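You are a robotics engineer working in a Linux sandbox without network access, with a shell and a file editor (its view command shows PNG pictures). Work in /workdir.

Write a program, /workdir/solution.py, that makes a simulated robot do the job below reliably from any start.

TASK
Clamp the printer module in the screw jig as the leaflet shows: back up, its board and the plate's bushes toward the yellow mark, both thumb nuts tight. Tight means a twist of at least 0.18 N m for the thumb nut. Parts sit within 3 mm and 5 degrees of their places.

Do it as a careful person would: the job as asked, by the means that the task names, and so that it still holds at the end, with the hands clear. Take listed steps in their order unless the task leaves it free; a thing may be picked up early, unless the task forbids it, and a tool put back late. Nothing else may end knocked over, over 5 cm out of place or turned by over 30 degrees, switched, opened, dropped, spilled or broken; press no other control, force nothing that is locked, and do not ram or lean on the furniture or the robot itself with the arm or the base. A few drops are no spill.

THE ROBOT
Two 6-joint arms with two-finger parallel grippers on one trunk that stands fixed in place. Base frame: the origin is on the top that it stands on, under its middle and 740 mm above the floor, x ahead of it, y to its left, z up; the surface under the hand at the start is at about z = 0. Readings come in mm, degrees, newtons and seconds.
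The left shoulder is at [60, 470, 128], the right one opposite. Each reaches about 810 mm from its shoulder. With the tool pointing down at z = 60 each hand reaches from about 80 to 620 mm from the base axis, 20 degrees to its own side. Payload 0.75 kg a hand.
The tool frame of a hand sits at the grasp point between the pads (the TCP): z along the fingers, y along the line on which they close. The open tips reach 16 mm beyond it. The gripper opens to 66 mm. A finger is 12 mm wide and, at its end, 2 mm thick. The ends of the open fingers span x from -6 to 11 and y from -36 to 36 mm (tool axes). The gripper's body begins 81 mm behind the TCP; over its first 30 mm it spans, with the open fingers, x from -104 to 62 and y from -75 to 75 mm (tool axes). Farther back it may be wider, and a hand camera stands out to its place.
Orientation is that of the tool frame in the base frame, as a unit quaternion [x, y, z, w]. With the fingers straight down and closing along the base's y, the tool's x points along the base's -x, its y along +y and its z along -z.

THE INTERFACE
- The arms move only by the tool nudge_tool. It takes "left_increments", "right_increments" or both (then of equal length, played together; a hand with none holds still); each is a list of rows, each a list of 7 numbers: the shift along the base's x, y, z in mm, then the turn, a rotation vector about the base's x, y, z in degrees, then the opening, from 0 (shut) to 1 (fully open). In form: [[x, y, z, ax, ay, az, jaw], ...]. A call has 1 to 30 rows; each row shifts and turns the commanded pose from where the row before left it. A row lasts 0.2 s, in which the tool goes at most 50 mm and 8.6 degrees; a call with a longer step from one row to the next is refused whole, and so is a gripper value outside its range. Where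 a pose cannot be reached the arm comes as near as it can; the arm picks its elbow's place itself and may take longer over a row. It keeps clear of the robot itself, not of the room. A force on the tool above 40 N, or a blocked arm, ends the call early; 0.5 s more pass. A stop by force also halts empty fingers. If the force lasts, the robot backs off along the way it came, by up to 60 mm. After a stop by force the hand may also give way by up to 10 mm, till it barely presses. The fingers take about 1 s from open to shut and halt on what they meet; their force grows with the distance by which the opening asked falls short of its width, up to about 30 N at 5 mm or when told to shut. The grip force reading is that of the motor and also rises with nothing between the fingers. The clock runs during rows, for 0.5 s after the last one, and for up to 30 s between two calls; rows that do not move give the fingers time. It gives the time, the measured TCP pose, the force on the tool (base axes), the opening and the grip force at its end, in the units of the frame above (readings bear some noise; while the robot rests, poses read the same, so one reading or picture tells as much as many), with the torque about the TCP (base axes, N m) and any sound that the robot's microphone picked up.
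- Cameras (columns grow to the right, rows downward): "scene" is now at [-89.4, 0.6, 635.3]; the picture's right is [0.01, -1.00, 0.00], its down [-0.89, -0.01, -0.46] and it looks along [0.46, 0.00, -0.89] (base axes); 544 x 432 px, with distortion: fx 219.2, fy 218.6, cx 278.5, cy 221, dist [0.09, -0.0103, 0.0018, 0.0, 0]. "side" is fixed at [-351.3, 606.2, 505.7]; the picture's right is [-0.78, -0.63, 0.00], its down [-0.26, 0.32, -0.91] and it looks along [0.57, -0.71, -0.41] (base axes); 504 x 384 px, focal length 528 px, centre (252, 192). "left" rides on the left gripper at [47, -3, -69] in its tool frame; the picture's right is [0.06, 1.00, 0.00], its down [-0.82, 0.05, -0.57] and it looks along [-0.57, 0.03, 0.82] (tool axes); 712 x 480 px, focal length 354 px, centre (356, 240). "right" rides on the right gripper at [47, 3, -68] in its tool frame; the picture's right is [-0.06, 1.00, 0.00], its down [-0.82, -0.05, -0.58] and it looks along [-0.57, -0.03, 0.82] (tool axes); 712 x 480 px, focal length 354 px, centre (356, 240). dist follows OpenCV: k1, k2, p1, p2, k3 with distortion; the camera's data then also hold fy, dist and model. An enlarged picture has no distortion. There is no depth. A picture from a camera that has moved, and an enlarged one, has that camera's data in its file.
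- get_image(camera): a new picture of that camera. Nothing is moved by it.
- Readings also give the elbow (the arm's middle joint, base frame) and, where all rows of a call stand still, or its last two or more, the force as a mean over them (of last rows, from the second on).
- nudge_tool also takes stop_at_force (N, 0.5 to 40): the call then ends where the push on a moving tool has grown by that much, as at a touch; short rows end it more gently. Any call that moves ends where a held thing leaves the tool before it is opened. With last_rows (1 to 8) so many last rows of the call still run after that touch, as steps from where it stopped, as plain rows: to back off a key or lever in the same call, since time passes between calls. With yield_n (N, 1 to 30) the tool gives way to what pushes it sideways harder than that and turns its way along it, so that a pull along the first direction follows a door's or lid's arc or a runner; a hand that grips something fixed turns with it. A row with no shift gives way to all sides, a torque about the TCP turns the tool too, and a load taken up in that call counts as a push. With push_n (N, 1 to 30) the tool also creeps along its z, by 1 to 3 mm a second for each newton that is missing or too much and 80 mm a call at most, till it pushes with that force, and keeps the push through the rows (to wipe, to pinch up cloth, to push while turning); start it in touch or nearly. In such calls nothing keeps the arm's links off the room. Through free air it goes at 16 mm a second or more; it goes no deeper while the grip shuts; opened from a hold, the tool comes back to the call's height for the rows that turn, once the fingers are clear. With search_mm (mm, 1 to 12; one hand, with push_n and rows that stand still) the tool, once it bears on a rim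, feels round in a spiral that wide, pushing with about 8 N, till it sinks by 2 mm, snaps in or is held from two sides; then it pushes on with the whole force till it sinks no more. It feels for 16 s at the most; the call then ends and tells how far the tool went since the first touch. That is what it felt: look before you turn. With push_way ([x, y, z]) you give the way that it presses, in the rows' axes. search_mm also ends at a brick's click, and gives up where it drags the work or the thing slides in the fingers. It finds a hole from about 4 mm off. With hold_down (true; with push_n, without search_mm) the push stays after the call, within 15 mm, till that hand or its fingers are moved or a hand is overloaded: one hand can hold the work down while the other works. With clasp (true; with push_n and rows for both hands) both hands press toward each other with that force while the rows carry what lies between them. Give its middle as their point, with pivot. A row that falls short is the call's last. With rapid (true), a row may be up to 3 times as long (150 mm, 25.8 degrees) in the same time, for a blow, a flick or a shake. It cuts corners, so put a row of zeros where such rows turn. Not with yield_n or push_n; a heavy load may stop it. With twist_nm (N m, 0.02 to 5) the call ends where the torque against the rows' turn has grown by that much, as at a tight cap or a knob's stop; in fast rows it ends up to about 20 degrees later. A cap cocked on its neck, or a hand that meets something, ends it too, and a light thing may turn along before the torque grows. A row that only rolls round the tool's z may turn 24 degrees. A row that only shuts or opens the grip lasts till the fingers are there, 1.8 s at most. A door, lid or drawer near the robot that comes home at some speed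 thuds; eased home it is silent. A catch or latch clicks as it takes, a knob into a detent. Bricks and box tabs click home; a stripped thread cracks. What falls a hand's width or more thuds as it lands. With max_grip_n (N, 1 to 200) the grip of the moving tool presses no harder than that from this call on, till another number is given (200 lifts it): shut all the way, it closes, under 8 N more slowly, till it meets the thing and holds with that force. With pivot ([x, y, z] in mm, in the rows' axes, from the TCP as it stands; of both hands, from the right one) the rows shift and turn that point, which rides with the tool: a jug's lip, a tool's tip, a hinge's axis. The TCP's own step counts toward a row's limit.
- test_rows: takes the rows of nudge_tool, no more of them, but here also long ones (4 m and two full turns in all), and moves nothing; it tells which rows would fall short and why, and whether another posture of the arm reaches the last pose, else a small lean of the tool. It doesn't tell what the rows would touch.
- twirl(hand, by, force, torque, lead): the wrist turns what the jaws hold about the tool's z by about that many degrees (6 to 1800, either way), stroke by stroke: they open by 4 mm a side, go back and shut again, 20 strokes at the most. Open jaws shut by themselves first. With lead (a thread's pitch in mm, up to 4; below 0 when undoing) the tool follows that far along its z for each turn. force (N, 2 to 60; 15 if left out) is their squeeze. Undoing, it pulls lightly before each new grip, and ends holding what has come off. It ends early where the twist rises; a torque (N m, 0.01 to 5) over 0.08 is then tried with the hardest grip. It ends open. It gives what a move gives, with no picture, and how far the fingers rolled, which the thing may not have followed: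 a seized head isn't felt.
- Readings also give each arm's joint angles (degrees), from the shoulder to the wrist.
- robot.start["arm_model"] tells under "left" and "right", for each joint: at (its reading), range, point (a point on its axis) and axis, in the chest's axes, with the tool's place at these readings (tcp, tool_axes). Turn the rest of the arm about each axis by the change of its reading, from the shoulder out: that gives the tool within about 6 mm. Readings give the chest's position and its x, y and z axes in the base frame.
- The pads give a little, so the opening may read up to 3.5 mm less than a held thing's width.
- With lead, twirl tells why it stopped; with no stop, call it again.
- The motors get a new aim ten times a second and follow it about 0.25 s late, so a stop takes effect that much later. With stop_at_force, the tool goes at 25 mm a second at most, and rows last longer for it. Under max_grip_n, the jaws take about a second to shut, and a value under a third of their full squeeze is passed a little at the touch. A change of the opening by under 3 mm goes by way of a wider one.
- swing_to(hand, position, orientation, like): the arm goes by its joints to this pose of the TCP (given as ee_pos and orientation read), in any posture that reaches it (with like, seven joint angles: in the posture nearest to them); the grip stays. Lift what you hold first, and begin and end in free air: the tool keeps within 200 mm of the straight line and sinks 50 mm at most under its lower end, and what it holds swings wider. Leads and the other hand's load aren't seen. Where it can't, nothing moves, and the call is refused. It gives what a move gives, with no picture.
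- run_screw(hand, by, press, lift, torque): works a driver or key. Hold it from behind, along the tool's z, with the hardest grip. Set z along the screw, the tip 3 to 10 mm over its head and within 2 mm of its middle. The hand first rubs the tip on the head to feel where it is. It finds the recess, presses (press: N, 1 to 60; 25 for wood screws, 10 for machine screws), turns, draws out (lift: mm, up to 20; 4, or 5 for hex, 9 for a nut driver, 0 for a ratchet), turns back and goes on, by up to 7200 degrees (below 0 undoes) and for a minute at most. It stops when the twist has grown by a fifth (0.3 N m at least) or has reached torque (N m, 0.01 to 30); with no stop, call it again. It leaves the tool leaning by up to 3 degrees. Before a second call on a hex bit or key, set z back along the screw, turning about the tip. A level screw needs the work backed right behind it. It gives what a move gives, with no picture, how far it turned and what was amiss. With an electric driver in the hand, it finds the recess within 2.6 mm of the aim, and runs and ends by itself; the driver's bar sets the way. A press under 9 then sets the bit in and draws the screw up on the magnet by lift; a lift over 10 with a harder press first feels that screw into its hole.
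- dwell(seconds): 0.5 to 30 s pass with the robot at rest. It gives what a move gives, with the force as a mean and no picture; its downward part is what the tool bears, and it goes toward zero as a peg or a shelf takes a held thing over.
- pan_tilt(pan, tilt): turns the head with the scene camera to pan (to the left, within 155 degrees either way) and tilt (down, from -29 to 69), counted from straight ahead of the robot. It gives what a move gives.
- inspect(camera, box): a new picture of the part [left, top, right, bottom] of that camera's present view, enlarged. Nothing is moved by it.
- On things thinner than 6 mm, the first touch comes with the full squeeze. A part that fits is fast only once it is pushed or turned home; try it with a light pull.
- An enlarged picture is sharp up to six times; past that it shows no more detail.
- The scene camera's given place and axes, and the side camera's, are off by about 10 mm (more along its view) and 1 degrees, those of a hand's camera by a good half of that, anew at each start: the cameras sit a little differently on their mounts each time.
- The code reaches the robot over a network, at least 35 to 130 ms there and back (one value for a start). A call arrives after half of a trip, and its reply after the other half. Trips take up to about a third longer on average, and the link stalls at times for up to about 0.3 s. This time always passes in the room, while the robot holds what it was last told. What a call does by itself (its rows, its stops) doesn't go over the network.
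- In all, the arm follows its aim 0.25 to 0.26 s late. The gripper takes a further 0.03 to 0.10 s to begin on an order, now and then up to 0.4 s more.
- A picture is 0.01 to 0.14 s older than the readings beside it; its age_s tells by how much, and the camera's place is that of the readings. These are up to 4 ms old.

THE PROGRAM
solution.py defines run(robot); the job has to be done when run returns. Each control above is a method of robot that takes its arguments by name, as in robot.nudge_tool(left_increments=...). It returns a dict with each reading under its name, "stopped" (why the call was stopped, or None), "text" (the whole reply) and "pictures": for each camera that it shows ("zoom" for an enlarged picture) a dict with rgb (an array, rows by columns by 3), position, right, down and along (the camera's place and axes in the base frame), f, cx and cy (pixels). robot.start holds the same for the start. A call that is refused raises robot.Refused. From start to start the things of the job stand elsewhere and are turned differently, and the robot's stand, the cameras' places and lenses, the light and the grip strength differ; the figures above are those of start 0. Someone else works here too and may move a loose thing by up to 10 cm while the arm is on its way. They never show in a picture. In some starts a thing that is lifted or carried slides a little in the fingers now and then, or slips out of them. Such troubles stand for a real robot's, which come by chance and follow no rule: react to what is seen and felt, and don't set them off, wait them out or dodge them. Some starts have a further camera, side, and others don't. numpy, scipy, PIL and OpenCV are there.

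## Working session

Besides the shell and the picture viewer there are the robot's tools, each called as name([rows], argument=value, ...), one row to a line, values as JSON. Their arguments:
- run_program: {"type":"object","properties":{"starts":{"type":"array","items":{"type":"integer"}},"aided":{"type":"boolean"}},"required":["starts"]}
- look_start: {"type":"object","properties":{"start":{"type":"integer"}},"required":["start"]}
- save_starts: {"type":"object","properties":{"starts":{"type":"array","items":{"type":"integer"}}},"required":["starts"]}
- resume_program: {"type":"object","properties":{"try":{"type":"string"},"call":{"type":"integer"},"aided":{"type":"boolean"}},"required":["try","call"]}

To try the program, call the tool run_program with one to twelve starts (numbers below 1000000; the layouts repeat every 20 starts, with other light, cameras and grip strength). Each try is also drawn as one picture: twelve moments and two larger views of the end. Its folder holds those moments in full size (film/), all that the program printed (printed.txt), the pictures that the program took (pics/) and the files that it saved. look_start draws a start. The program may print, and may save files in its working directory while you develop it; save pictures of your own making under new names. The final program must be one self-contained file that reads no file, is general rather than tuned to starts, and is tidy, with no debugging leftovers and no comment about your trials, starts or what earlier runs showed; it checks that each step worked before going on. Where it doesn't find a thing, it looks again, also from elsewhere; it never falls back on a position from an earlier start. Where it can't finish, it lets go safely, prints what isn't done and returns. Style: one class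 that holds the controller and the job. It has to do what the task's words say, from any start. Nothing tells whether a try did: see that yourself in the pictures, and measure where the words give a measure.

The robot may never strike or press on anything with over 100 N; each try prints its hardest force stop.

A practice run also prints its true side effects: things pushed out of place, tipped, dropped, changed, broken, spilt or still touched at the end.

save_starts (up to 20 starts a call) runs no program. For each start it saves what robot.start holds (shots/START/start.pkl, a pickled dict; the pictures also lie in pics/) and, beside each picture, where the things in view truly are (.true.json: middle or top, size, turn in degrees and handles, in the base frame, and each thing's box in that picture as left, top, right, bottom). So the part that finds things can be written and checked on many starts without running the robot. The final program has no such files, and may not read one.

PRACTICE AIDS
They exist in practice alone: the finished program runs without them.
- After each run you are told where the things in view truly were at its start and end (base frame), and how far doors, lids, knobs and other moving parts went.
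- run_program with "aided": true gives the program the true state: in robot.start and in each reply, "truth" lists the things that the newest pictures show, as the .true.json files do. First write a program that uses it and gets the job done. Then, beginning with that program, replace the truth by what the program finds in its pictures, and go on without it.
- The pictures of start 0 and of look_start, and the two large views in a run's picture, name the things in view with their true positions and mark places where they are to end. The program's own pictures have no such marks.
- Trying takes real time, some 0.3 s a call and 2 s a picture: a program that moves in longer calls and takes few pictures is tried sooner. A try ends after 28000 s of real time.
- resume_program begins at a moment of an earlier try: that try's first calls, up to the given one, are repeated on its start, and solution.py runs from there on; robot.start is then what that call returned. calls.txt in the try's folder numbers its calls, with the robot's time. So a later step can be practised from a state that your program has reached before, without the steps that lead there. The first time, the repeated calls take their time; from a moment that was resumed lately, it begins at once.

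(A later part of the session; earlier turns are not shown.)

run_program(starts=[1000,1001,1002,1003,1004,1005,1006,1007,1008,1009,1010,1011], aided=true)

```text
start 1000: the program ran to its end; ended at 628 s after 405 calls; force stops 0; side effects: none; picture: runs/033_start1000/film.png
truly, at the start (base frame, mm): module nest middle [175.0, 164.0, 11.0], turned -137.0 degrees; bare printer module middle [300.0, 241.0, 16.0], turned 87.0 degrees; guide plate middle [329.0, -197.0, 11.0], turned -39.0 degrees; thumb nut middle [115.0, -110.0, 8.0], turned 167.0 degrees; thumb nut middle [367.0, -42.0, 8.0], turned 12.0 degrees; screw jig leaflet middle [531.0, 17.0, 133.0], turned -91.0 degrees; solder reel middle [465.0, -410.0, 15.0], turned 130.0 degrees; top case middle [265.0, 500.0, 16.0], turned -88.0 degrees; pink display cloth middle [544.0, 438.0, 20.0]
truly, at the end (base frame, mm): module nest middle [265.0, 10.0, 23.0], turned -90.0 degrees; bare printer module middle [267.0, 12.0, 33.0], turned 90.0 degrees; guide plate middle [272.0, 10.0, 60.0], turned -90.0 degrees; thumb nut middle [265.0, -48.0, 63.0], turned -147.0 degrees; thumb nut middle [265.0, 68.0, 63.0], turned 85.0 degrees; solder reel middle [465.0, -410.0, 15.0], turned 130.0 degrees; top case middle [265.0, 500.0, 16.0], turned -88.0 degrees; solder reel middle [495.0, -500.0, 15.0], turned 90.0 degrees; pink display cloth middle [544.0, 438.0, 20.0]; solder reel middle [575.0, -440.0, 15.0], turned 170.0 degrees; printer cover middle [415.0, 610.0, 18.0], turned -86.0 degrees; display middle [315.0, 625.0, 5.0], turned -93.0 degrees; keypad middle [220.0, 625.0, 7.0], turned -85.0 degrees; screw jig leaflet middle [531.0, 17.0, 133.0], turned -91.0 degrees
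The module is clamped and both nuts are tight.
troubles ['the nut 1 is not where it was']

start 1001: the program ran to its end; ended at 650 s after 404 calls; force stops 0; side effects: none; picture: runs/033_start1001/film.png
truly, at the start (base frame, mm): module nest middle [388.0, 226.0, 11.0], turned 57.0 degrees; bare printer module middle [431.0, 55.0, 16.0], turned 58.0 degrees; guide plate middle [379.0, -269.0, 11.0], turned -32.0 degrees; thumb nut middle [201.0, -122.0, 8.0], turned -144.0 degrees; thumb nut middle [405.0, -81.0, 8.0], turned -44.0 degrees; screw jig leaflet middle [607.0, -62.0, 133.0], turned -92.0 degrees; top case middle [315.0, 400.0, 16.0], turned -88.0 degrees; pink display cloth middle [594.0, 338.0, 20.0]
truly, at the end (base frame, mm): module nest middle [315.0, -89.0, 23.0], turned -90.0 degrees; bare printer module middle [318.0, -89.0, 33.0], turned 91.0 degrees; guide plate middle [322.0, -90.0, 60.0], turned -90.0 degrees; thumb nut middle [315.0, -32.0, 63.0], turned -68.0 degrees; thumb nut middle [315.0, -148.0, 63.0], turned 82.0 degrees; top case middle [315.0, 400.0, 16.0], turned -88.0 degrees; display middle [365.0, 525.0, 5.0], turned -93.0 degrees; keypad middle [270.0, 525.0, 7.0], turned -85.0 degrees; printer cover middle [465.0, 510.0, 18.0], turned -86.0 degrees; solder reel middle [515.0, -510.0, 15.0], turned 130.0 degrees; pink display cloth middle [594.0, 338.0, 20.0]; bottom case middle [345.0, 660.0, 25.0], turned -90.0 degrees; solder reel middle [545.0, -600.0, 15.0], turned 90.0 degrees; solder reel middle [625.0, -540.0, 15.0], turned 170.0 degrees; screw jig leaflet middle [607.0, -62.0, 133.0], turned -92.0 degrees; terminal leaflet middle [639.0, 660.0, 133.0], turned -90.0 degrees
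The module is clamped and both nuts are tight.
troubles ['the module is not where it was']

start 1002: the program ran to its end; ended at 1632 s after 445 calls; force stops 0; side effects: none; picture: runs/033_start1002/film.png
truly, at the start (base frame, mm): module nest middle [55.0, 202.0, 11.0], turned 148.0 degrees; bare printer module middle [323.0, 233.0, 16.0], turned 100.0 degrees; guide plate middle [327.0, -245.0, 11.0], turned 131.0 degrees; thumb nut middle [193.0, -153.0, 8.0], turned 117.0 degrees; thumb nut middle [321.0, -146.0, 8.0], turned -91.0 degrees; screw jig leaflet middle [580.0, -19.0, 133.0], turned -91.0 degrees; solder reel middle [465.0, -410.0, 15.0], turned 130.0 degrees; pink display cloth middle [544.0, 438.0, 20.0]; top case middle [265.0, 500.0, 16.0], turned -88.0 degrees
truly, at the end (base frame, mm): module nest middle [265.0, 10.0, 23.0], turned -90.0 degrees; bare printer module middle [268.0, 11.0, 33.0], turned 90.0 degrees; guide plate middle [272.0, 10.0, 60.0], turned -90.0 degrees; thumb nut middle [268.0, -24.0, 63.0], turned -138.0 degrees; thumb nut middle [321.0, -146.0, 8.0], turned -91.0 degrees; top case middle [265.0, 500.0, 16.0], turned -88.0 degrees; solder reel middle [465.0, -410.0, 15.0], turned 130.0 degrees; pink display cloth middle [544.0, 438.0, 20.0]; solder reel middle [495.0, -500.0, 15.0], turned 90.0 degrees; printer cover middle [415.0, 610.0, 18.0], turned -86.0 degrees; solder reel middle [575.0, -440.0, 15.0], turned 170.0 degrees; display middle [315.0, 625.0, 5.0], turned -93.0 degrees; keypad middle [220.0, 625.0, 7.0], turned -85.0 degrees
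Not done: the nut 1 is not in the jig; the nut 2 is not in the jig
troubles ['the nut 2 is not in the hand as it should be', 'the right arm was stopped', 'the nut 2 is not to be seen', 'the nut 2 is not to be seen', 'the nut 2 is not to be seen', 'the nut 2 is not to be seen', 'the nut 2 is not to be seen', 'the nut 2 is not to be seen', 'the nut 2 is not to be seen', 'the nut 2 is not to be seen', 'the nut 2 is not to be seen', 'the nut 2 is not to be seen']

start 1003: the program ran to its end; ended at 569 s after 359 calls; force stops 0; side effects: none; picture: runs/033_start1003/film.png
truly, at the start (base frame, mm): module nest middle [124.0, 164.0, 11.0], turned 31.0 degrees; bare printer module middle [308.0, 234.0, 16.0], turned 98.0 degrees; guide plate middle [371.0, -293.0, 11.0], turned -91.0 degrees; thumb nut middle [367.0, -37.0, 8.0], turned 35.0 degrees; thumb nut middle [302.0, -234.0, 8.0], turned -59.0 degrees; screw jig leaflet middle [547.0, 16.0, 133.0], turned -94.0 degrees; solder reel middle [465.0, -410.0, 15.0], turned 130.0 degrees; pink display cloth middle [544.0, 438.0, 20.0]; top case middle [265.0, 500.0, 16.0], turned -88.0 degrees
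truly, at the end (base frame, mm): module nest middle [265.0, 10.0, 23.0], turned 90.0 degrees; bare printer module middle [268.0, 10.0, 33.0], turned 91.0 degrees; guide plate middle [273.0, 10.0, 60.0], turned -90.0 degrees; thumb nut middle [265.0, 68.0, 63.0], turned 108.0 degrees; thumb nut middle [265.0, -48.0, 63.0], turned 52.0 degrees; solder reel middle [465.0, -410.0, 15.0], turned 130.0 degrees; top case middle [265.0, 500.0, 16.0], turned -88.0 degrees; pink display cloth middle [544.0, 438.0, 20.0]; solder reel middle [495.0, -500.0, 15.0], turned 90.0 degrees; printer cover middle [415.0, 610.0, 18.0], turned -86.0 degrees; solder reel middle [575.0, -440.0, 15.0], turned 170.0 degrees; display middle [315.0, 625.0, 5.0], turned -93.0 degrees; keypad middle [220.0, 625.0, 7.0], turned -85.0 degrees; screw jig leaflet middle [547.0, 16.0, 133.0], turned -94.0 degrees; bottom case middle [295.0, 760.0, 25.0], turned -90.0 degrees
The module is clamped and both nuts are tight.
troubles ['the nest is not where it was']

start 1004: the program ran to its end; ended at 1299 s after 648 calls; force stops 0; side effects: none; picture: runs/033_start1004/film.png
truly, at the start (base frame, mm): module nest middle [246.0, 227.0, 11.0], turned 58.0 degrees; bare printer module middle [436.0, 130.0, 16.0], turned 85.0 degrees; guide plate middle [184.0, -243.0, 11.0], turned 66.0 degrees; thumb nut middle [430.0, -131.0, 8.0], turned 49.0 degrees; thumb nut middle [354.0, -232.0, 8.0], turned -166.0 degrees; screw jig leaflet middle [608.0, -111.0, 133.0], turned -90.0 degrees; solder reel middle [515.0, -510.0, 15.0], turned 130.0 degrees; top case middle [315.0, 400.0, 16.0], turned -88.0 degrees; pink display cloth middle [594.0, 338.0, 20.0]; solder reel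 middle [545.0, -600.0, 15.0], turned 90.0 degrees; solder reel middle [625.0, -540.0, 15.0], turned 170.0 degrees
truly, at the end (base frame, mm): module nest middle [315.0, -90.0, 23.0], turned -90.0 degrees; bare printer module middle [318.0, -90.0, 33.0], turned 90.0 degrees; guide plate middle [322.0, -90.0, 60.0], turned -90.0 degrees; thumb nut middle [315.0, -148.0, 63.0], turned 144.0 degrees; thumb nut middle [315.0, -32.0, 63.0], turned 147.0 degrees; top case middle [315.0, 400.0, 16.0], turned -88.0 degrees; display middle [365.0, 525.0, 5.0], turned -93.0 degrees; keypad middle [270.0, 525.0, 7.0], turned -85.0 degrees; printer cover middle [465.0, 510.0, 18.0], turned -86.0 degrees; solder reel middle [515.0, -510.0, 15.0], turned 130.0 degrees; pink display cloth middle [594.0, 338.0, 20.0]; bottom case middle [345.0, 660.0, 25.0], turned -90.0 degrees; solder reel middle [545.0, -600.0, 15.0], turned 90.0 degrees; screw jig leaflet middle [608.0, -111.0, 133.0], turned -90.0 degrees; solder reel middle [625.0, -540.0, 15.0], turned 170.0 degrees; terminal leaflet middle [639.0, 660.0, 133.0], turned -90.0 degrees
The module is clamped and both nuts are tight.
troubles ['the right arm was stopped', 'the nut 1 is not where it was', 'the nut 1 is not in the hand as it should be', 'the nut 1 is not where it was', 'the nut 1 is not where it was', 'the nut 1 is not in the hand as it should be', 'the nut 1 is not where it was', 'the nut 1 is not where it was']

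start 1005: the program ran to its end; ended at 551 s after 341 calls; force stops 0; side effects: none; picture: runs/033_start1005/film.png
truly, at the start (base frame, mm): module nest middle [224.0, 147.0, 11.0], turned 37.0 degrees; bare printer module middle [437.0, 139.0, 16.0], turned 76.0 degrees; guide plate middle [419.0, -169.0, 11.0], turned 114.0 degrees; thumb nut middle [444.0, 44.0, 8.0], turned -86.0 degrees; thumb nut middle [322.0, -151.0, 8.0], turned -79.0 degrees; screw jig leaflet middle [617.0, 38.0, 133.0], turned -92.0 degrees; solder reel middle [515.0, -410.0, 15.0], turned 130.0 degrees; top case middle [315.0, 500.0, 16.0], turned -88.0 degrees
truly, at the end (base frame, mm): module nest middle [315.0, 10.0, 23.0], turned 90.0 degrees; bare printer module middle [318.0, 10.0, 33.0], turned 90.0 degrees; guide plate middle [322.0, 11.0, 60.0], turned -90.0 degrees; thumb nut middle [315.0, 68.0, 63.0], turned -33.0 degrees; thumb nut middle [315.0, -48.0, 63.0], turned -1.0 degrees; top case middle [315.0, 500.0, 16.0], turned -88.0 degrees; solder reel middle [515.0, -410.0, 15.0], turned 130.0 degrees; solder reel middle [545.0, -500.0, 15.0], turned 90.0 degrees; pink display cloth middle [594.0, 438.0, 20.0]; display middle [365.0, 625.0, 5.0], turned -93.0 degrees; printer cover middle [465.0, 610.0, 18.0], turned -86.0 degrees; keypad middle [270.0, 625.0, 7.0], turned -85.0 degrees; solder reel middle [625.0, -440.0, 15.0], turned 170.0 degrees
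The module is clamped and both nuts are tight.
troubles []

start 1006: the program ran to its end; ended at 530 s after 332 calls; force stops 0; side effects: none; picture: runs/033_start1006/film.png
truly, at the start (base frame, mm): module nest middle [110.0, 156.0, 11.0], turned 87.0 degrees; bare printer module middle [334.0, 184.0, 16.0], turned 62.0 degrees; guide plate middle [183.0, -161.0, 11.0], turned 161.0 degrees; thumb nut middle [187.0, 127.0, 8.0], turned 52.0 degrees; thumb nut middle [395.0, -173.0, 8.0], turned -177.0 degrees; screw jig leaflet middle [566.0, -49.0, 133.0], turned -90.0 degrees; top case middle [265.0, 450.0, 16.0], turned -88.0 degrees; pink display cloth middle [544.0, 388.0, 20.0]; solder reel middle [465.0, -460.0, 15.0], turned 130.0 degrees
truly, at the end (base frame, mm): module nest middle [265.0, -40.0, 23.0], turned 90.0 degrees; bare printer module middle [267.0, -40.0, 33.0], turned 90.0 degrees; guide plate middle [273.0, -40.0, 60.0], turned -90.0 degrees; thumb nut middle [265.0, 18.0, 63.0], turned 120.0 degrees; thumb nut middle [265.0, -98.0, 63.0], turned -93.0 degrees; top case middle [265.0, 450.0, 16.0], turned -88.0 degrees; solder reel middle [465.0, -460.0, 15.0], turned 130.0 degrees; pink display cloth middle [544.0, 388.0, 20.0]; printer cover middle [415.0, 560.0, 18.0], turned -86.0 degrees; display middle [315.0, 575.0, 5.0], turned -93.0 degrees; solder reel middle [495.0, -550.0, 15.0], turned 90.0 degrees; keypad middle [220.0, 575.0, 7.0], turned -85.0 degrees; solder reel middle [575.0, -490.0, 15.0], turned 170.0 degrees; bottom case middle [295.0, 710.0, 25.0], turned -90.0 degrees; screw jig leaflet middle [566.0, -49.0, 133.0], turned -90.0 degrees; terminal leaflet middle [589.0, 710.0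, 133.0], turned -90.0 degrees
The module is clamped and both nuts are tight.
troubles []

start 1007: the program ran to its end; ended at 689 s after 437 calls; force stops 0; side effects: none; picture: runs/033_start1007/film.png
truly, at the start (base frame, mm): module nest middle [205.0, 192.0, 11.0], turned 66.0 degrees; bare printer module middle [333.0, 180.0, 16.0], turned 82.0 degrees; guide plate middle [160.0, -92.0, 11.0], turned -120.0 degrees; thumb nut middle [458.0, -15.0, 8.0], turned 27.0 degrees; thumb nut middle [349.0, -183.0, 8.0], turned -155.0 degrees; screw jig leaflet middle [599.0, 18.0, 133.0], turned -88.0 degrees; solder reel middle [515.0, -410.0, 15.0], turned 130.0 degrees; top case middle [315.0, 500.0, 16.0], turned -88.0 degrees
truly, at the end (base frame, mm): module nest middle [315.0, 10.0, 23.0], turned 90.0 degrees; bare printer module middle [317.0, 11.0, 33.0], turned 90.0 degrees; guide plate middle [323.0, 10.0, 60.0], turned -90.0 degrees; thumb nut middle [315.0, 68.0, 63.0], turned 100.0 degrees; thumb nut middle [315.0, -48.0, 63.0], turned -34.0 degrees; top case middle [315.0, 500.0, 16.0], turned -88.0 degrees; solder reel middle [515.0, -410.0, 15.0], turned 130.0 degrees; solder reel middle [545.0, -500.0, 15.0], turned 90.0 degrees; pink display cloth middle [594.0, 438.0, 20.0]; display middle [365.0, 625.0, 5.0], turned -93.0 degrees; printer cover middle [465.0, 610.0, 18.0], turned -86.0 degrees; keypad middle [270.0, 625.0, 7.0], turned -85.0 degrees; solder reel middle [625.0, -440.0, 15.0], turned 170.0 degrees
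The module is clamped and both nuts are tight.
troubles ['the left arm was stopped', 'the nut 1 is not where it was']

start 1008: the program ran to its end; ended at 607 s after 379 calls; force stops 0; side effects: none; picture: runs/033_start1008/film.png
truly, at the start (base frame, mm): module nest middle [130.0, -9.0, 11.0], turned 98.0 degrees; bare printer module middle [408.0, 163.0, 16.0], turned 89.0 degrees; guide plate middle [281.0, -322.0, 11.0], turned -164.0 degrees; thumb nut middle [430.0, -148.0, 8.0], turned -57.0 degrees; thumb nut middle [220.0, -103.0, 8.0], turned -79.0 degrees; solder reel middle [515.0, -460.0, 15.0], turned 130.0 degrees; screw jig leaflet middle [624.0, -40.0, 133.0], turned -90.0 degrees; solder reel middle [545.0, -550.0, 15.0], turned 90.0 degrees; solder reel middle [625.0, -490.0, 15.0], turned 170.0 degrees; top case middle [315.0, 450.0, 16.0], turned -88.0 degrees
truly, at the end (base frame, mm): module nest middle [315.0, -40.0, 23.0], turned 90.0 degrees; bare printer module middle [319.0, -42.0, 33.0], turned 90.0 degrees; guide plate middle [322.0, -40.0, 60.0], turned -90.0 degrees; thumb nut middle [315.0, 18.0, 63.0], turned 59.0 degrees; thumb nut middle [315.0, -98.0, 63.0], turned 21.0 degrees; top case middle [315.0, 450.0, 16.0], turned -88.0 degrees; solder reel middle [515.0, -460.0, 15.0], turned 130.0 degrees; display middle [365.0, 575.0, 5.0], turned -93.0 degrees; keypad middle [270.0, 575.0, 7.0], turned -85.0 degrees; printer cover middle [465.0, 560.0, 18.0], turned -86.0 degrees; pink display cloth middle [594.0, 388.0, 20.0]; solder reel middle [545.0, -550.0, 15.0], turned 90.0 degrees; solder reel middle [625.0, -490.0, 15.0], turned 170.0 degrees; bottom case middle [345.0, 710.0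, 25.0], turned -90.0 degrees
The module is clamped and both nuts are tight.
troubles ['the module is not where it was']

start 1009: the program ran to its end; ended at 603 s after 378 calls; force stops 0; side effects: none; picture: runs/033_start1009/film.png
truly, at the start (base frame, mm): module nest middle [444.0, 35.0, 11.0], turned -79.0 degrees; bare printer module middle [347.0, 223.0, 16.0], turned 87.0 degrees; guide plate middle [282.0, -340.0, 11.0], turned 82.0 degrees; thumb nut middle [357.0, 134.0, 8.0], turned -85.0 degrees; thumb nut middle [180.0, -36.0, 8.0], turned 87.0 degrees; screw jig leaflet middle [630.0, 28.0, 133.0], turned -91.0 degrees; top case middle [315.0, 500.0, 16.0], turned -88.0 degrees
truly, at the end (base frame, mm): module nest middle [315.0, 10.0, 23.0], turned -90.0 degrees; bare printer module middle [318.0, 10.0, 33.0], turned 90.0 degrees; guide plate middle [323.0, 10.0, 60.0], turned -90.0 degrees; thumb nut middle [315.0, 68.0, 63.0], turned -5.0 degrees; thumb nut middle [315.0, -48.0, 63.0], turned 133.0 degrees; top case middle [315.0, 500.0, 16.0], turned -88.0 degrees; solder reel middle [515.0, -410.0, 15.0], turned 130.0 degrees; solder reel middle [545.0, -500.0, 15.0], turned 90.0 degrees; pink display cloth middle [594.0, 438.0, 20.0]; display middle [365.0, 625.0, 5.0], turned -93.0 degrees; printer cover middle [465.0, 610.0, 18.0], turned -86.0 degrees; keypad middle [270.0, 625.0, 7.0], turned -85.0 degrees; solder reel middle [625.0, -440.0, 15.0], turned 170.0 degrees; bottom case middle [345.0, 760.0, 25.0], turned -90.0 degrees
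The module is clamped and both nuts are tight.
troubles ['the module is not where it was']

start 1010: the program ran to its end; ended at 558 s after 359 calls; force stops 0; side effects: none; picture: runs/033_start1010/film.png
truly, at the start (base frame, mm): module nest middle [285.0, 190.0, 11.0], turned 151.0 degrees; bare printer module middle [435.0, 196.0, 16.0], turned 82.0 degrees; guide plate middle [428.0, -65.0, 11.0], turned -118.0 degrees; thumb nut middle [227.0, 53.0, 8.0], turned -31.0 degrees; thumb nut middle [405.0, -228.0, 8.0], turned -42.0 degrees; screw jig leaflet middle [624.0, 10.0, 133.0], turned -90.0 degrees; solder reel middle [515.0, -410.0, 15.0], turned 130.0 degrees; top case middle [315.0, 500.0, 16.0], turned -88.0 degrees
truly, at the end (base frame, mm): module nest middle [315.0, 10.0, 23.0], turned -90.0 degrees; bare printer module middle [319.0, 9.0, 33.0], turned 90.0 degrees; guide plate middle [322.0, 10.0, 60.0], turned -90.0 degrees; thumb nut middle [315.0, 68.0, 63.0], turned 14.0 degrees; thumb nut middle [315.0, -48.0, 63.0], turned 58.0 degrees; top case middle [315.0, 500.0, 16.0], turned -88.0 degrees; solder reel middle [515.0, -410.0, 15.0], turned 130.0 degrees; solder reel middle [545.0, -500.0, 15.0], turned 90.0 degrees; pink display cloth middle [594.0, 438.0, 20.0]; display middle [365.0, 625.0, 5.0], turned -93.0 degrees; printer cover middle [465.0, 610.0, 18.0], turned -86.0 degrees; keypad middle [270.0, 625.0, 7.0], turned -85.0 degrees; solder reel middle [625.0, -440.0, 15.0], turned 170.0 degrees
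The module is clamped and both nuts are tight.
troubles []

start 1011: the program ran to its end; ended at 767 s after 462 calls; force stops 0; side effects: none; picture: runs/033_start1011/film.png
truly, at the start (base frame, mm): module nest middle [242.0, 222.0, 11.0], turned 143.0 degrees; bare printer module middle [426.0, 168.0, 16.0], turned 102.0 degrees; guide plate middle [362.0, -218.0, 11.0], turned 93.0 degrees; thumb nut middle [228.0, 101.0, 8.0], turned -91.0 degrees; thumb nut middle [274.0, -137.0, 8.0], turned -117.0 degrees; screw jig leaflet middle [602.0, -70.0, 133.0], turned -95.0 degrees; solder reel middle [515.0, -410.0, 15.0], turned 130.0 degrees; top case middle [315.0, 500.0, 16.0], turned -88.0 degrees
truly, at the end (base frame, mm): module nest middle [315.0, 11.0, 23.0], turned -90.0 degrees; bare printer module middle [318.0, 12.0, 33.0], turned 92.0 degrees; guide plate middle [323.0, 11.0, 60.0], turned -90.0 degrees; thumb nut middle [315.0, 68.0, 63.0], turned -28.0 degrees; thumb nut middle [315.0, -48.0, 63.0], turned -44.0 degrees; top case middle [315.0, 500.0, 16.0], turned -88.0 degrees; solder reel middle [515.0, -410.0, 15.0], turned 130.0 degrees; solder reel middle [545.0, -500.0, 15.0], turned 90.0 degrees; pink display cloth middle [594.0, 438.0, 20.0]; display middle [365.0, 625.0, 5.0], turned -93.0 degrees; keypad middle [270.0, 625.0, 7.0], turned -85.0 degrees; printer cover middle [465.0, 610.0, 18.0], turned -86.0 degrees; solder reel middle [625.0, -440.0, 15.0], turned 170.0 degrees; screw jig leaflet middle [602.0, -70.0, 133.0], turned -95.0 degrees; bottom case middle [345.0, 760.0, 25.0], turned -90.0 degrees
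The module is clamped and both nuts are tight.
troubles ['the nest is not in the hand as it should be', 'the left arm was stopped', 'the nest is not where it was', 'the right arm was stopped']
```

```bash
cd /workdir && n=$(grep -m1 "TROUBLE" runs/033_start1002/notes.txt | awk -F'[][|]' '{print $2}'); echo $n; awk -F'[][|]' -v n=$n '$2>=n-14 && $2<=n+32' runs/033_start1002/notes.txt | cut -c1-220 | grep -v "see jig\|see plate"; ls runs/033_start1002/v1[89]*.jpg runs/033_start1002/v2[01]*.jpg
```

```text
160
[146|200]     step r 41.1 left [ 0.62 -0.1   0.19 -0.23  0.18  0.16] lag [-0.31  0.2  -1.19  0.25  0.22 -0.66] F [-4.6, -10.4, 1.1]
[147|200]   see nut 2 r sup 0.95 n 91 sur 0.2 [-0.15 -0.21 -0.11 -0.02  0.02 -0.03] 
[148|201]     step r 5.0 left [ 0.49  0.48  0.9   0.01 -0.03 -0.01] lag [-0.23  0.08 -0.12  0.09  0.14 -0.44] F [0.4, 1.7, 4.9]
[149|203]     step r 24.1 left [-0.28 -0.21  0.17  0.18 -0.04  0.05] lag [-0.23 -0.09  0.26  0.14 -0.19 -0.51] F [0.3, 3.3, 6.2]
[151|206] grip right 0 -> 27.1 32.8
[152|207]     step r 25.0 left [-0.53 -1.59 -0.07 -0.08  0.06 -0.16] lag [-0.06 -2.24 -0.71 -0.05  0.29  0.05] F [-0.5, -0.1, -7.9]
[153|207]   see nut 2 r sup 0.9 n 101 sur 0.5 [ 0.12 -0.14 -0.73  0.26 -0.15  0.39] 
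[153|207]   see+ nut 2 r sup 0.9 n 101 sur 0.33 [ 0.16 -0.08 -0.8   0.39 -0.23  0.48] 
[154|210]     step r 20.0 left [-0.55 -0.96 -0.55 -0.01 -0.03 -0.05] lag [-0.02 -2.25 -0.6  -0.09  0.13  0.17] F [-0.4, -0.9, -9.0]
[155|212]     step r 45.4 left [-0.33  0.25  0.24  0.08  0.   -0.13] lag [ 0.03 -2.22 -0.77 -0.06  0.2   0.33] F [-0.7, -0.3, -8.8]
[157|218]     step r 105.1 left [ 0.12  0.34  2.33  0.54  0.03 -0.25] lag [ 0.08 -0.31 -0.62  0.08 -0.11 -0.26] F [-1.7, -8.4, 0.0]
[158|218]   see nut 2 r sup 0.93 n 104 sur 0.25 [ 0.04  0.06 -0.03  0.14 -0.09  0.55] 
[158|218]   true [('nut', [185.0, -47.0, 97.0], -138.0, 1), ('nut', [321.0, -146.0, 8.0], -91.0, 0)] est [186.7  -44.38  87.8 ] off [20.03 77.37 32.29  0.26  0.58  0.76]
[159|220]     step r 112.0 left [-1.18 -0.66  1.72  0.14 -0.23 -0.29] lag [-0.05 -0.55 -0.17 -0.02 -0.21  0.13] F [-10.2, -16.5, -3.9]
[160|220] TROUBLE the nut 2 is not in the hand as it should be
[161|221] STOPPED stopped in row 1 (right hand): the held thing left the tool; the commanded pose is now the measured one
[161|221] TROUBLE the right arm was stopped
[163|224] grip right 48 -> 47.7 0.0
[165|226]     step r 10.4 left [ 0.03 -0.25  0.01  0.11 -0.02 -0.03] lag [-0.03 -2.93 -0.38  0.07 -0.25  0.03] F [-0.3, -1.8, -6.8]
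[168|236]     step r 377.1 left [-0.51  0.37 -0.63 -0.2   0.49 -0.21] lag [-0.03 -1.56 -0.76  0.06  0.31  0.55] F [2.4, 1.4, -5.0]
[171|237] FIND nut 1 True [ 323.8  -141.43   -0.01] tilt 0 6 [(0.97, 171), (0.77, 171), (0.47, 171)] 4.6s true [('nut', [268.0, -24.0, 63.0], -138.0, 0), ('nut', [321.0, -146.0, 8.0], -91.0, 0)]
[176|237] FIND nut 2 False [0. 0. 0.] tilt 0 98 [(1.0, 172), (1.0, 172), (1.0, 172)] 84.6s true [('nut', [268.0, -24.0, 63.0], -138.0, 0), ('nut', [321.0, -146.0, 8.0], -91.0, 0)]
[183|274] FIND nut 2 False [0. 0. 0.] tilt 0 100 [(1.0, 179), (1.0, 179), (1.0, 179)] 57.7s true [('nut', [268.0, -24.0, 63.0], -138.0, 0), ('nut', [321.0, -146.0, 8.0], -91.0, 0)]
[190|309] FIND nut 2 False [0. 0. 0.] tilt 0 98 [(0.96, 186), (0.96, 186), (0.96, 186)] 77.7s true [('nut', [268.0, -24.0, 63.0], -138.0, 0), ('nut', [321.0, -146.0, 8.0], -91.0, 0)]
runs/033_start1002/v180.jpg
runs/033_start1002/v181.jpg
runs/033_start1002/v182.jpg
runs/033_start1002/v183.jpg
runs/033_start1002/v185.jpg
runs/033_start1002/v186.jpg
runs/033_start1002/v187.jpg
runs/033_start1002/v188.jpg
runs/033_start1002/v189.jpg
runs/033_start1002/v190.jpg
runs/033_start1002/v192.jpg
runs/033_start1002/v193.jpg
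runs/033_start1002/v194.jpg
runs/033_start1002/v195.jpg
runs/033_start1002/v196.jpg
runs/033_start1002/v197.jpg
runs/033_start1002/v201.jpg
runs/033_start1002/v202.jpg
runs/033_start1002/v203.jpg
runs/033_start1002/v204.jpg
runs/033_start1002/v205.jpg
runs/033_start1002/v206.jpg
runs/033_start1002/v208.jpg
runs/033_start1002/v209.jpg
runs/033_start1002/v210.jpg
runs/033_start1002/v211.jpg
runs/033_start1002/v212.jpg
runs/033_start1002/v214.jpg
runs/033_start1002/v215.jpg
runs/033_start1002/v216.jpg
runs/033_start1002/v217.jpg
runs/033_start1002/v218.jpg
```

```bash
cd /workdir && awk -F'[][|]' '$2>=150' runs/033_start1004/notes.txt | grep -E "STOPPED|TROUBLE|PLAN|FIND nut|grip right 0|grip left 0|BAD" | grep -v "see plate" | head -60 | cut -c1-230
```

```text
[156|223] grip right 0 -> 31.0 32.8
[195|282] PLAN nut 2 [ 428.53 -131.27   -0.01] right cost 1.13 grasp [ 0.  0. 20.] [-0.87 -0.5  -0.  ] to jig [58.   0.  55.5] 5.7s
[206|298] grip right 0 -> 26.2 33.1
[239|353] grip right 0 -> 26.1 33.1
[246|368] grip right 0 -> 26.2 33.3
[253|383] grip right 0 -> 26.4 33.1
[260|398] grip right 0 -> 26.3 32.8
[267|414] grip right 0 -> 26.1 33.0
[274|429] grip right 0 -> 26.2 32.8
[282|445] grip right 0 -> 26.2 33.0
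[283|448] STOPPED stopped in row 12 (right hand): the torque grew by the amount asked; the commanded pose is now the measured one
[289|456] PLAN nut 1 [ 352.17 -232.44   -0.01] right cost 1.13 grasp [ 0.  0. 20.] [-0.5  -0.87 -0.  ] to jig [-58.    0.   55.5] 2.3s
[301|472] grip right 0 -> 26.2 33.4
[306|479] STOPPED stopped (right hand): the held thing left the tool; the commanded pose is now the measured one
[306|479] TROUBLE the right arm was stopped
[313|488] FIND nut 1 True [ 317.37 -203.74   16.1 ] tilt 180 6 [(0.98, 313), (0.76, 313), (0.51, 313)] 2.3s true [('nut', [315.0, -148.0, 63.0], 144.0, 0), ('nut', [318.0, -203.0, 8.0], -102.0, 180)]
[315|491] PLAN nut 1 [ 317.37 -203.74   16.1 ] right cost 1.49 grasp [-5.72 -9.91  1.17] [ 0.4   0.69 -0.6 ] to None [84.   93.   15.95] 68.0s
[326|536] grip right 0 -> 26.3 32.8
[351|580] FIND nut 1 True [ 71.21 108.72  13.93] tilt 90 6 [(0.91, 351), (0.88, 351), (0.81, 351)] 2.9s true [('nut', [315.0, -148.0, 63.0], 144.0, 0), ('nut', [80.0, 99.0, 14.0], 44.0, 90)]
[353|584] PLAN nut 1 [ 71.21 108.72  13.93] left cost 0.18 grasp [-5.55  0.   20.79] [-0.69  0.   -0.72] to None [ 84.   -93.     0.86] 40.6s
[360|624]   see nut 1 l sup 0.54 n 75 sur 0.44 [ 0.22 -0.2   0.33  0.02 -0.08  0.04] BAD
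[360|624]   see+ nut 1 l sup 0.53 n 72 sur 0.2 [ 0.15 -0.25  0.39 -0.1  -0.19 -0.98] BAD
[360|624] TROUBLE the nut 1 is not where it was
[369|636] FIND nut 1 True [ 70.97 108.69  13.93] tilt 90 6 [(0.91, 369), (0.84, 369), (0.81, 369)] 2.1s true [('nut', [315.0, -148.0, 63.0], 144.0, 0), ('nut', [80.0, 99.0, 14.0], 44.0, 90)]
[371|639] PLAN nut 1 [ 70.97 108.69  13.93] left cost 0.19 grasp [-5.55  0.   20.79] [-0.69  0.   -0.72] to None [ 84.   -93.     0.86] 33.4s
[378|679]   see+ nut 1 l sup 0.53 n 73 sur 0.25 [ 0.6  -0.36  0.03 -0.31 -0.93  0.61] BAD
[382|685] grip left 0 -> 26.3 33.0
[384|687]   see nut 1 l sup 0.45 n 90 sur 0.3 [ 0.28 -0.02  0.35 -0.07  0.04  0.13] BAD
[384|687]   see+ nut 1 l sup 0.4 n 79 sur 0.3 [ 0.76 -0.05  0.23  0.02 -0.38  0.25] BAD
[384|687]   see nut 1 l sup 0.45 n 90 sur 0.3 [ 0.28 -0.02  0.35 -0.07  0.04  0.13] BAD
[384|687]   see+ nut 1 l sup 0.25 n 34 sur 1.07 [ 3.86  0.32 -2.01  0.16  2.31 -0.22] BAD
[384|687] TROUBLE the nut 1 is not in the hand as it should be
[401|714] FIND nut 1 True [ 70.66 108.51  13.93] tilt 90 6 [(0.91, 401), (0.88, 401), (0.86, 401)] 2.1s true [('nut', [315.0, -148.0, 63.0], 144.0, 0), ('nut', [80.0, 99.0, 14.0], 44.0, 90)]
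[403|716] PLAN nut 1 [ 70.66 108.51  13.93] left cost 0.18 grasp [-5.55  0.   20.79] [-0.69  0.   -0.72] to None [ 84.   -93.     0.86] 33.6s
[410|756]   see nut 1 l sup 0.52 n 70 sur 0.26 [-0.21  0.03  0.07 -0.04 -0.15  0.05] BAD
[410|756]   see+ nut 1 l sup 0.53 n 71 sur 0.29 [ 0.21  0.04 -0.06 -0.14 -0.76  1.53] BAD
[410|756] TROUBLE the nut 1 is not where it was
[419|769] FIND nut 1 True [ 70.73 108.56  13.93] tilt 90 6 [(0.91, 419), (0.86, 419), (0.86, 419)] 2.6s true [('nut', [315.0, -148.0, 63.0], 144.0, 0), ('nut', [80.0, 99.0, 14.0], 44.0, 90)]
[421|772] PLAN nut 1 [ 70.73 108.56  13.93] left cost 0.18 grasp [-5.55  0.   20.79] [-0.69  0.   -0.72] to None [ 84.   -93.     0.86] 34.2s
[428|812]   see nut 1 l sup 0.54 n 72 sur 0.4 [ 0.06 -0.32  0.21 -0.13 -0.1   0.08] BAD
[428|812]   see+ nut 1 l sup 0.53 n 71 sur 0.22 [ 0.44 -0.35  0.09 -0.39 -0.77 -0.53] BAD
[428|812] TROUBLE the nut 1 is not where it was
[437|825] FIND nut 1 True [ 70.65 108.6   13.93] tilt 90 6 [(0.91, 437), (0.88, 437), (0.84, 437)] 2.3s true [('nut', [315.0, -148.0, 63.0], 144.0, 0), ('nut', [80.0, 99.0, 14.0], 44.0, 90)]
[439|828] PLAN nut 1 [ 70.65 108.6   13.93] left cost 0.18 grasp [-5.55  0.   20.79] [-0.69  0.   -0.72] to None [ 84.   -93.     0.86] 39.7s
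[446|867]   see+ nut 1 l sup 0.54 n 73 sur 0.23 [ 0.77 -0.26  0.03 -0.08 -0.47 -0.54] BAD
[451|875] grip left 0 -> 26.0 33.2
[453|877]   see nut 1 l sup 0.39 n 80 sur 0.43 [ 0.28 -0.48 -0.19  0.08 -0.41  0.16] BAD
[453|877]   see+ nut 1 l sup 0.39 n 77 sur 0.37 [ 0.57 -0.45 -0.27  0.09 -0.79  0.33] BAD
[453|877]   see nut 1 l sup 0.39 n 80 sur 0.43 [ 0.28 -0.48 -0.19  0.08 -0.41  0.16] BAD
[453|877]   see+ nut 1 l sup 0.4 n 79 sur 0.28 [ 0.61 -0.47 -0.28  0.07 -0.81  1.08] BAD
[453|877] TROUBLE the nut 1 is not in the hand as it should be
[471|904] FIND nut 1 True [ 70.05 107.62  13.93] tilt 90 6 [(0.9, 471), (0.86, 471), (0.81, 471)] 2.5s true [('nut', [315.0, -148.0, 63.0], 144.0, 0), ('nut', [79.0, 98.0, 14.0], 43.0, 90)]
[473|907] PLAN nut 1 [ 70.05 107.62  13.93] left cost 0.18 grasp [-5.55  0.   20.79] [-0.69  0.   -0.72] to None [ 84.   -93.     0.86] 34.2s
[480|947]   see nut 1 l sup 0.5 n 70 sur 0.22 [ 0.01  0.01  0.06 -0.01 -0.16  0.07] BAD
[480|947]   see+ nut 1 l sup 0.48 n 68 sur 0.24 [ 0.39  0.01 -0.08 -0.05 -0.7   1.13] BAD
[480|947] TROUBLE the nut 1 is not where it was
[489|960] FIND nut 1 True [ 70.01 107.62  13.93] tilt 90 6 [(0.9, 489), (0.86, 489), (0.81, 489)] 2.3s true [('nut', [315.0, -148.0, 63.0], 144.0, 0), ('nut', [79.0, 98.0, 14.0], 43.0, 90)]
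[491|963] PLAN nut 1 [ 70.01 107.62  13.93] left cost 0.18 grasp [-5.55  0.   20.79] [-0.69  0.   -0.72] to None [ 84.   -93.     0.86] 43.3s
[498|1003]   see nut 1 l sup 0.51 n 68 sur 0.38 [ 0.15  0.27 -0.29  0.05 -0.13  0.06] BAD
[498|1003]   see+ nut 1 l sup 0.51 n 70 sur 0.28 [ 0.62  0.29 -0.47  0.04 -0.77  1.  ] BAD
```

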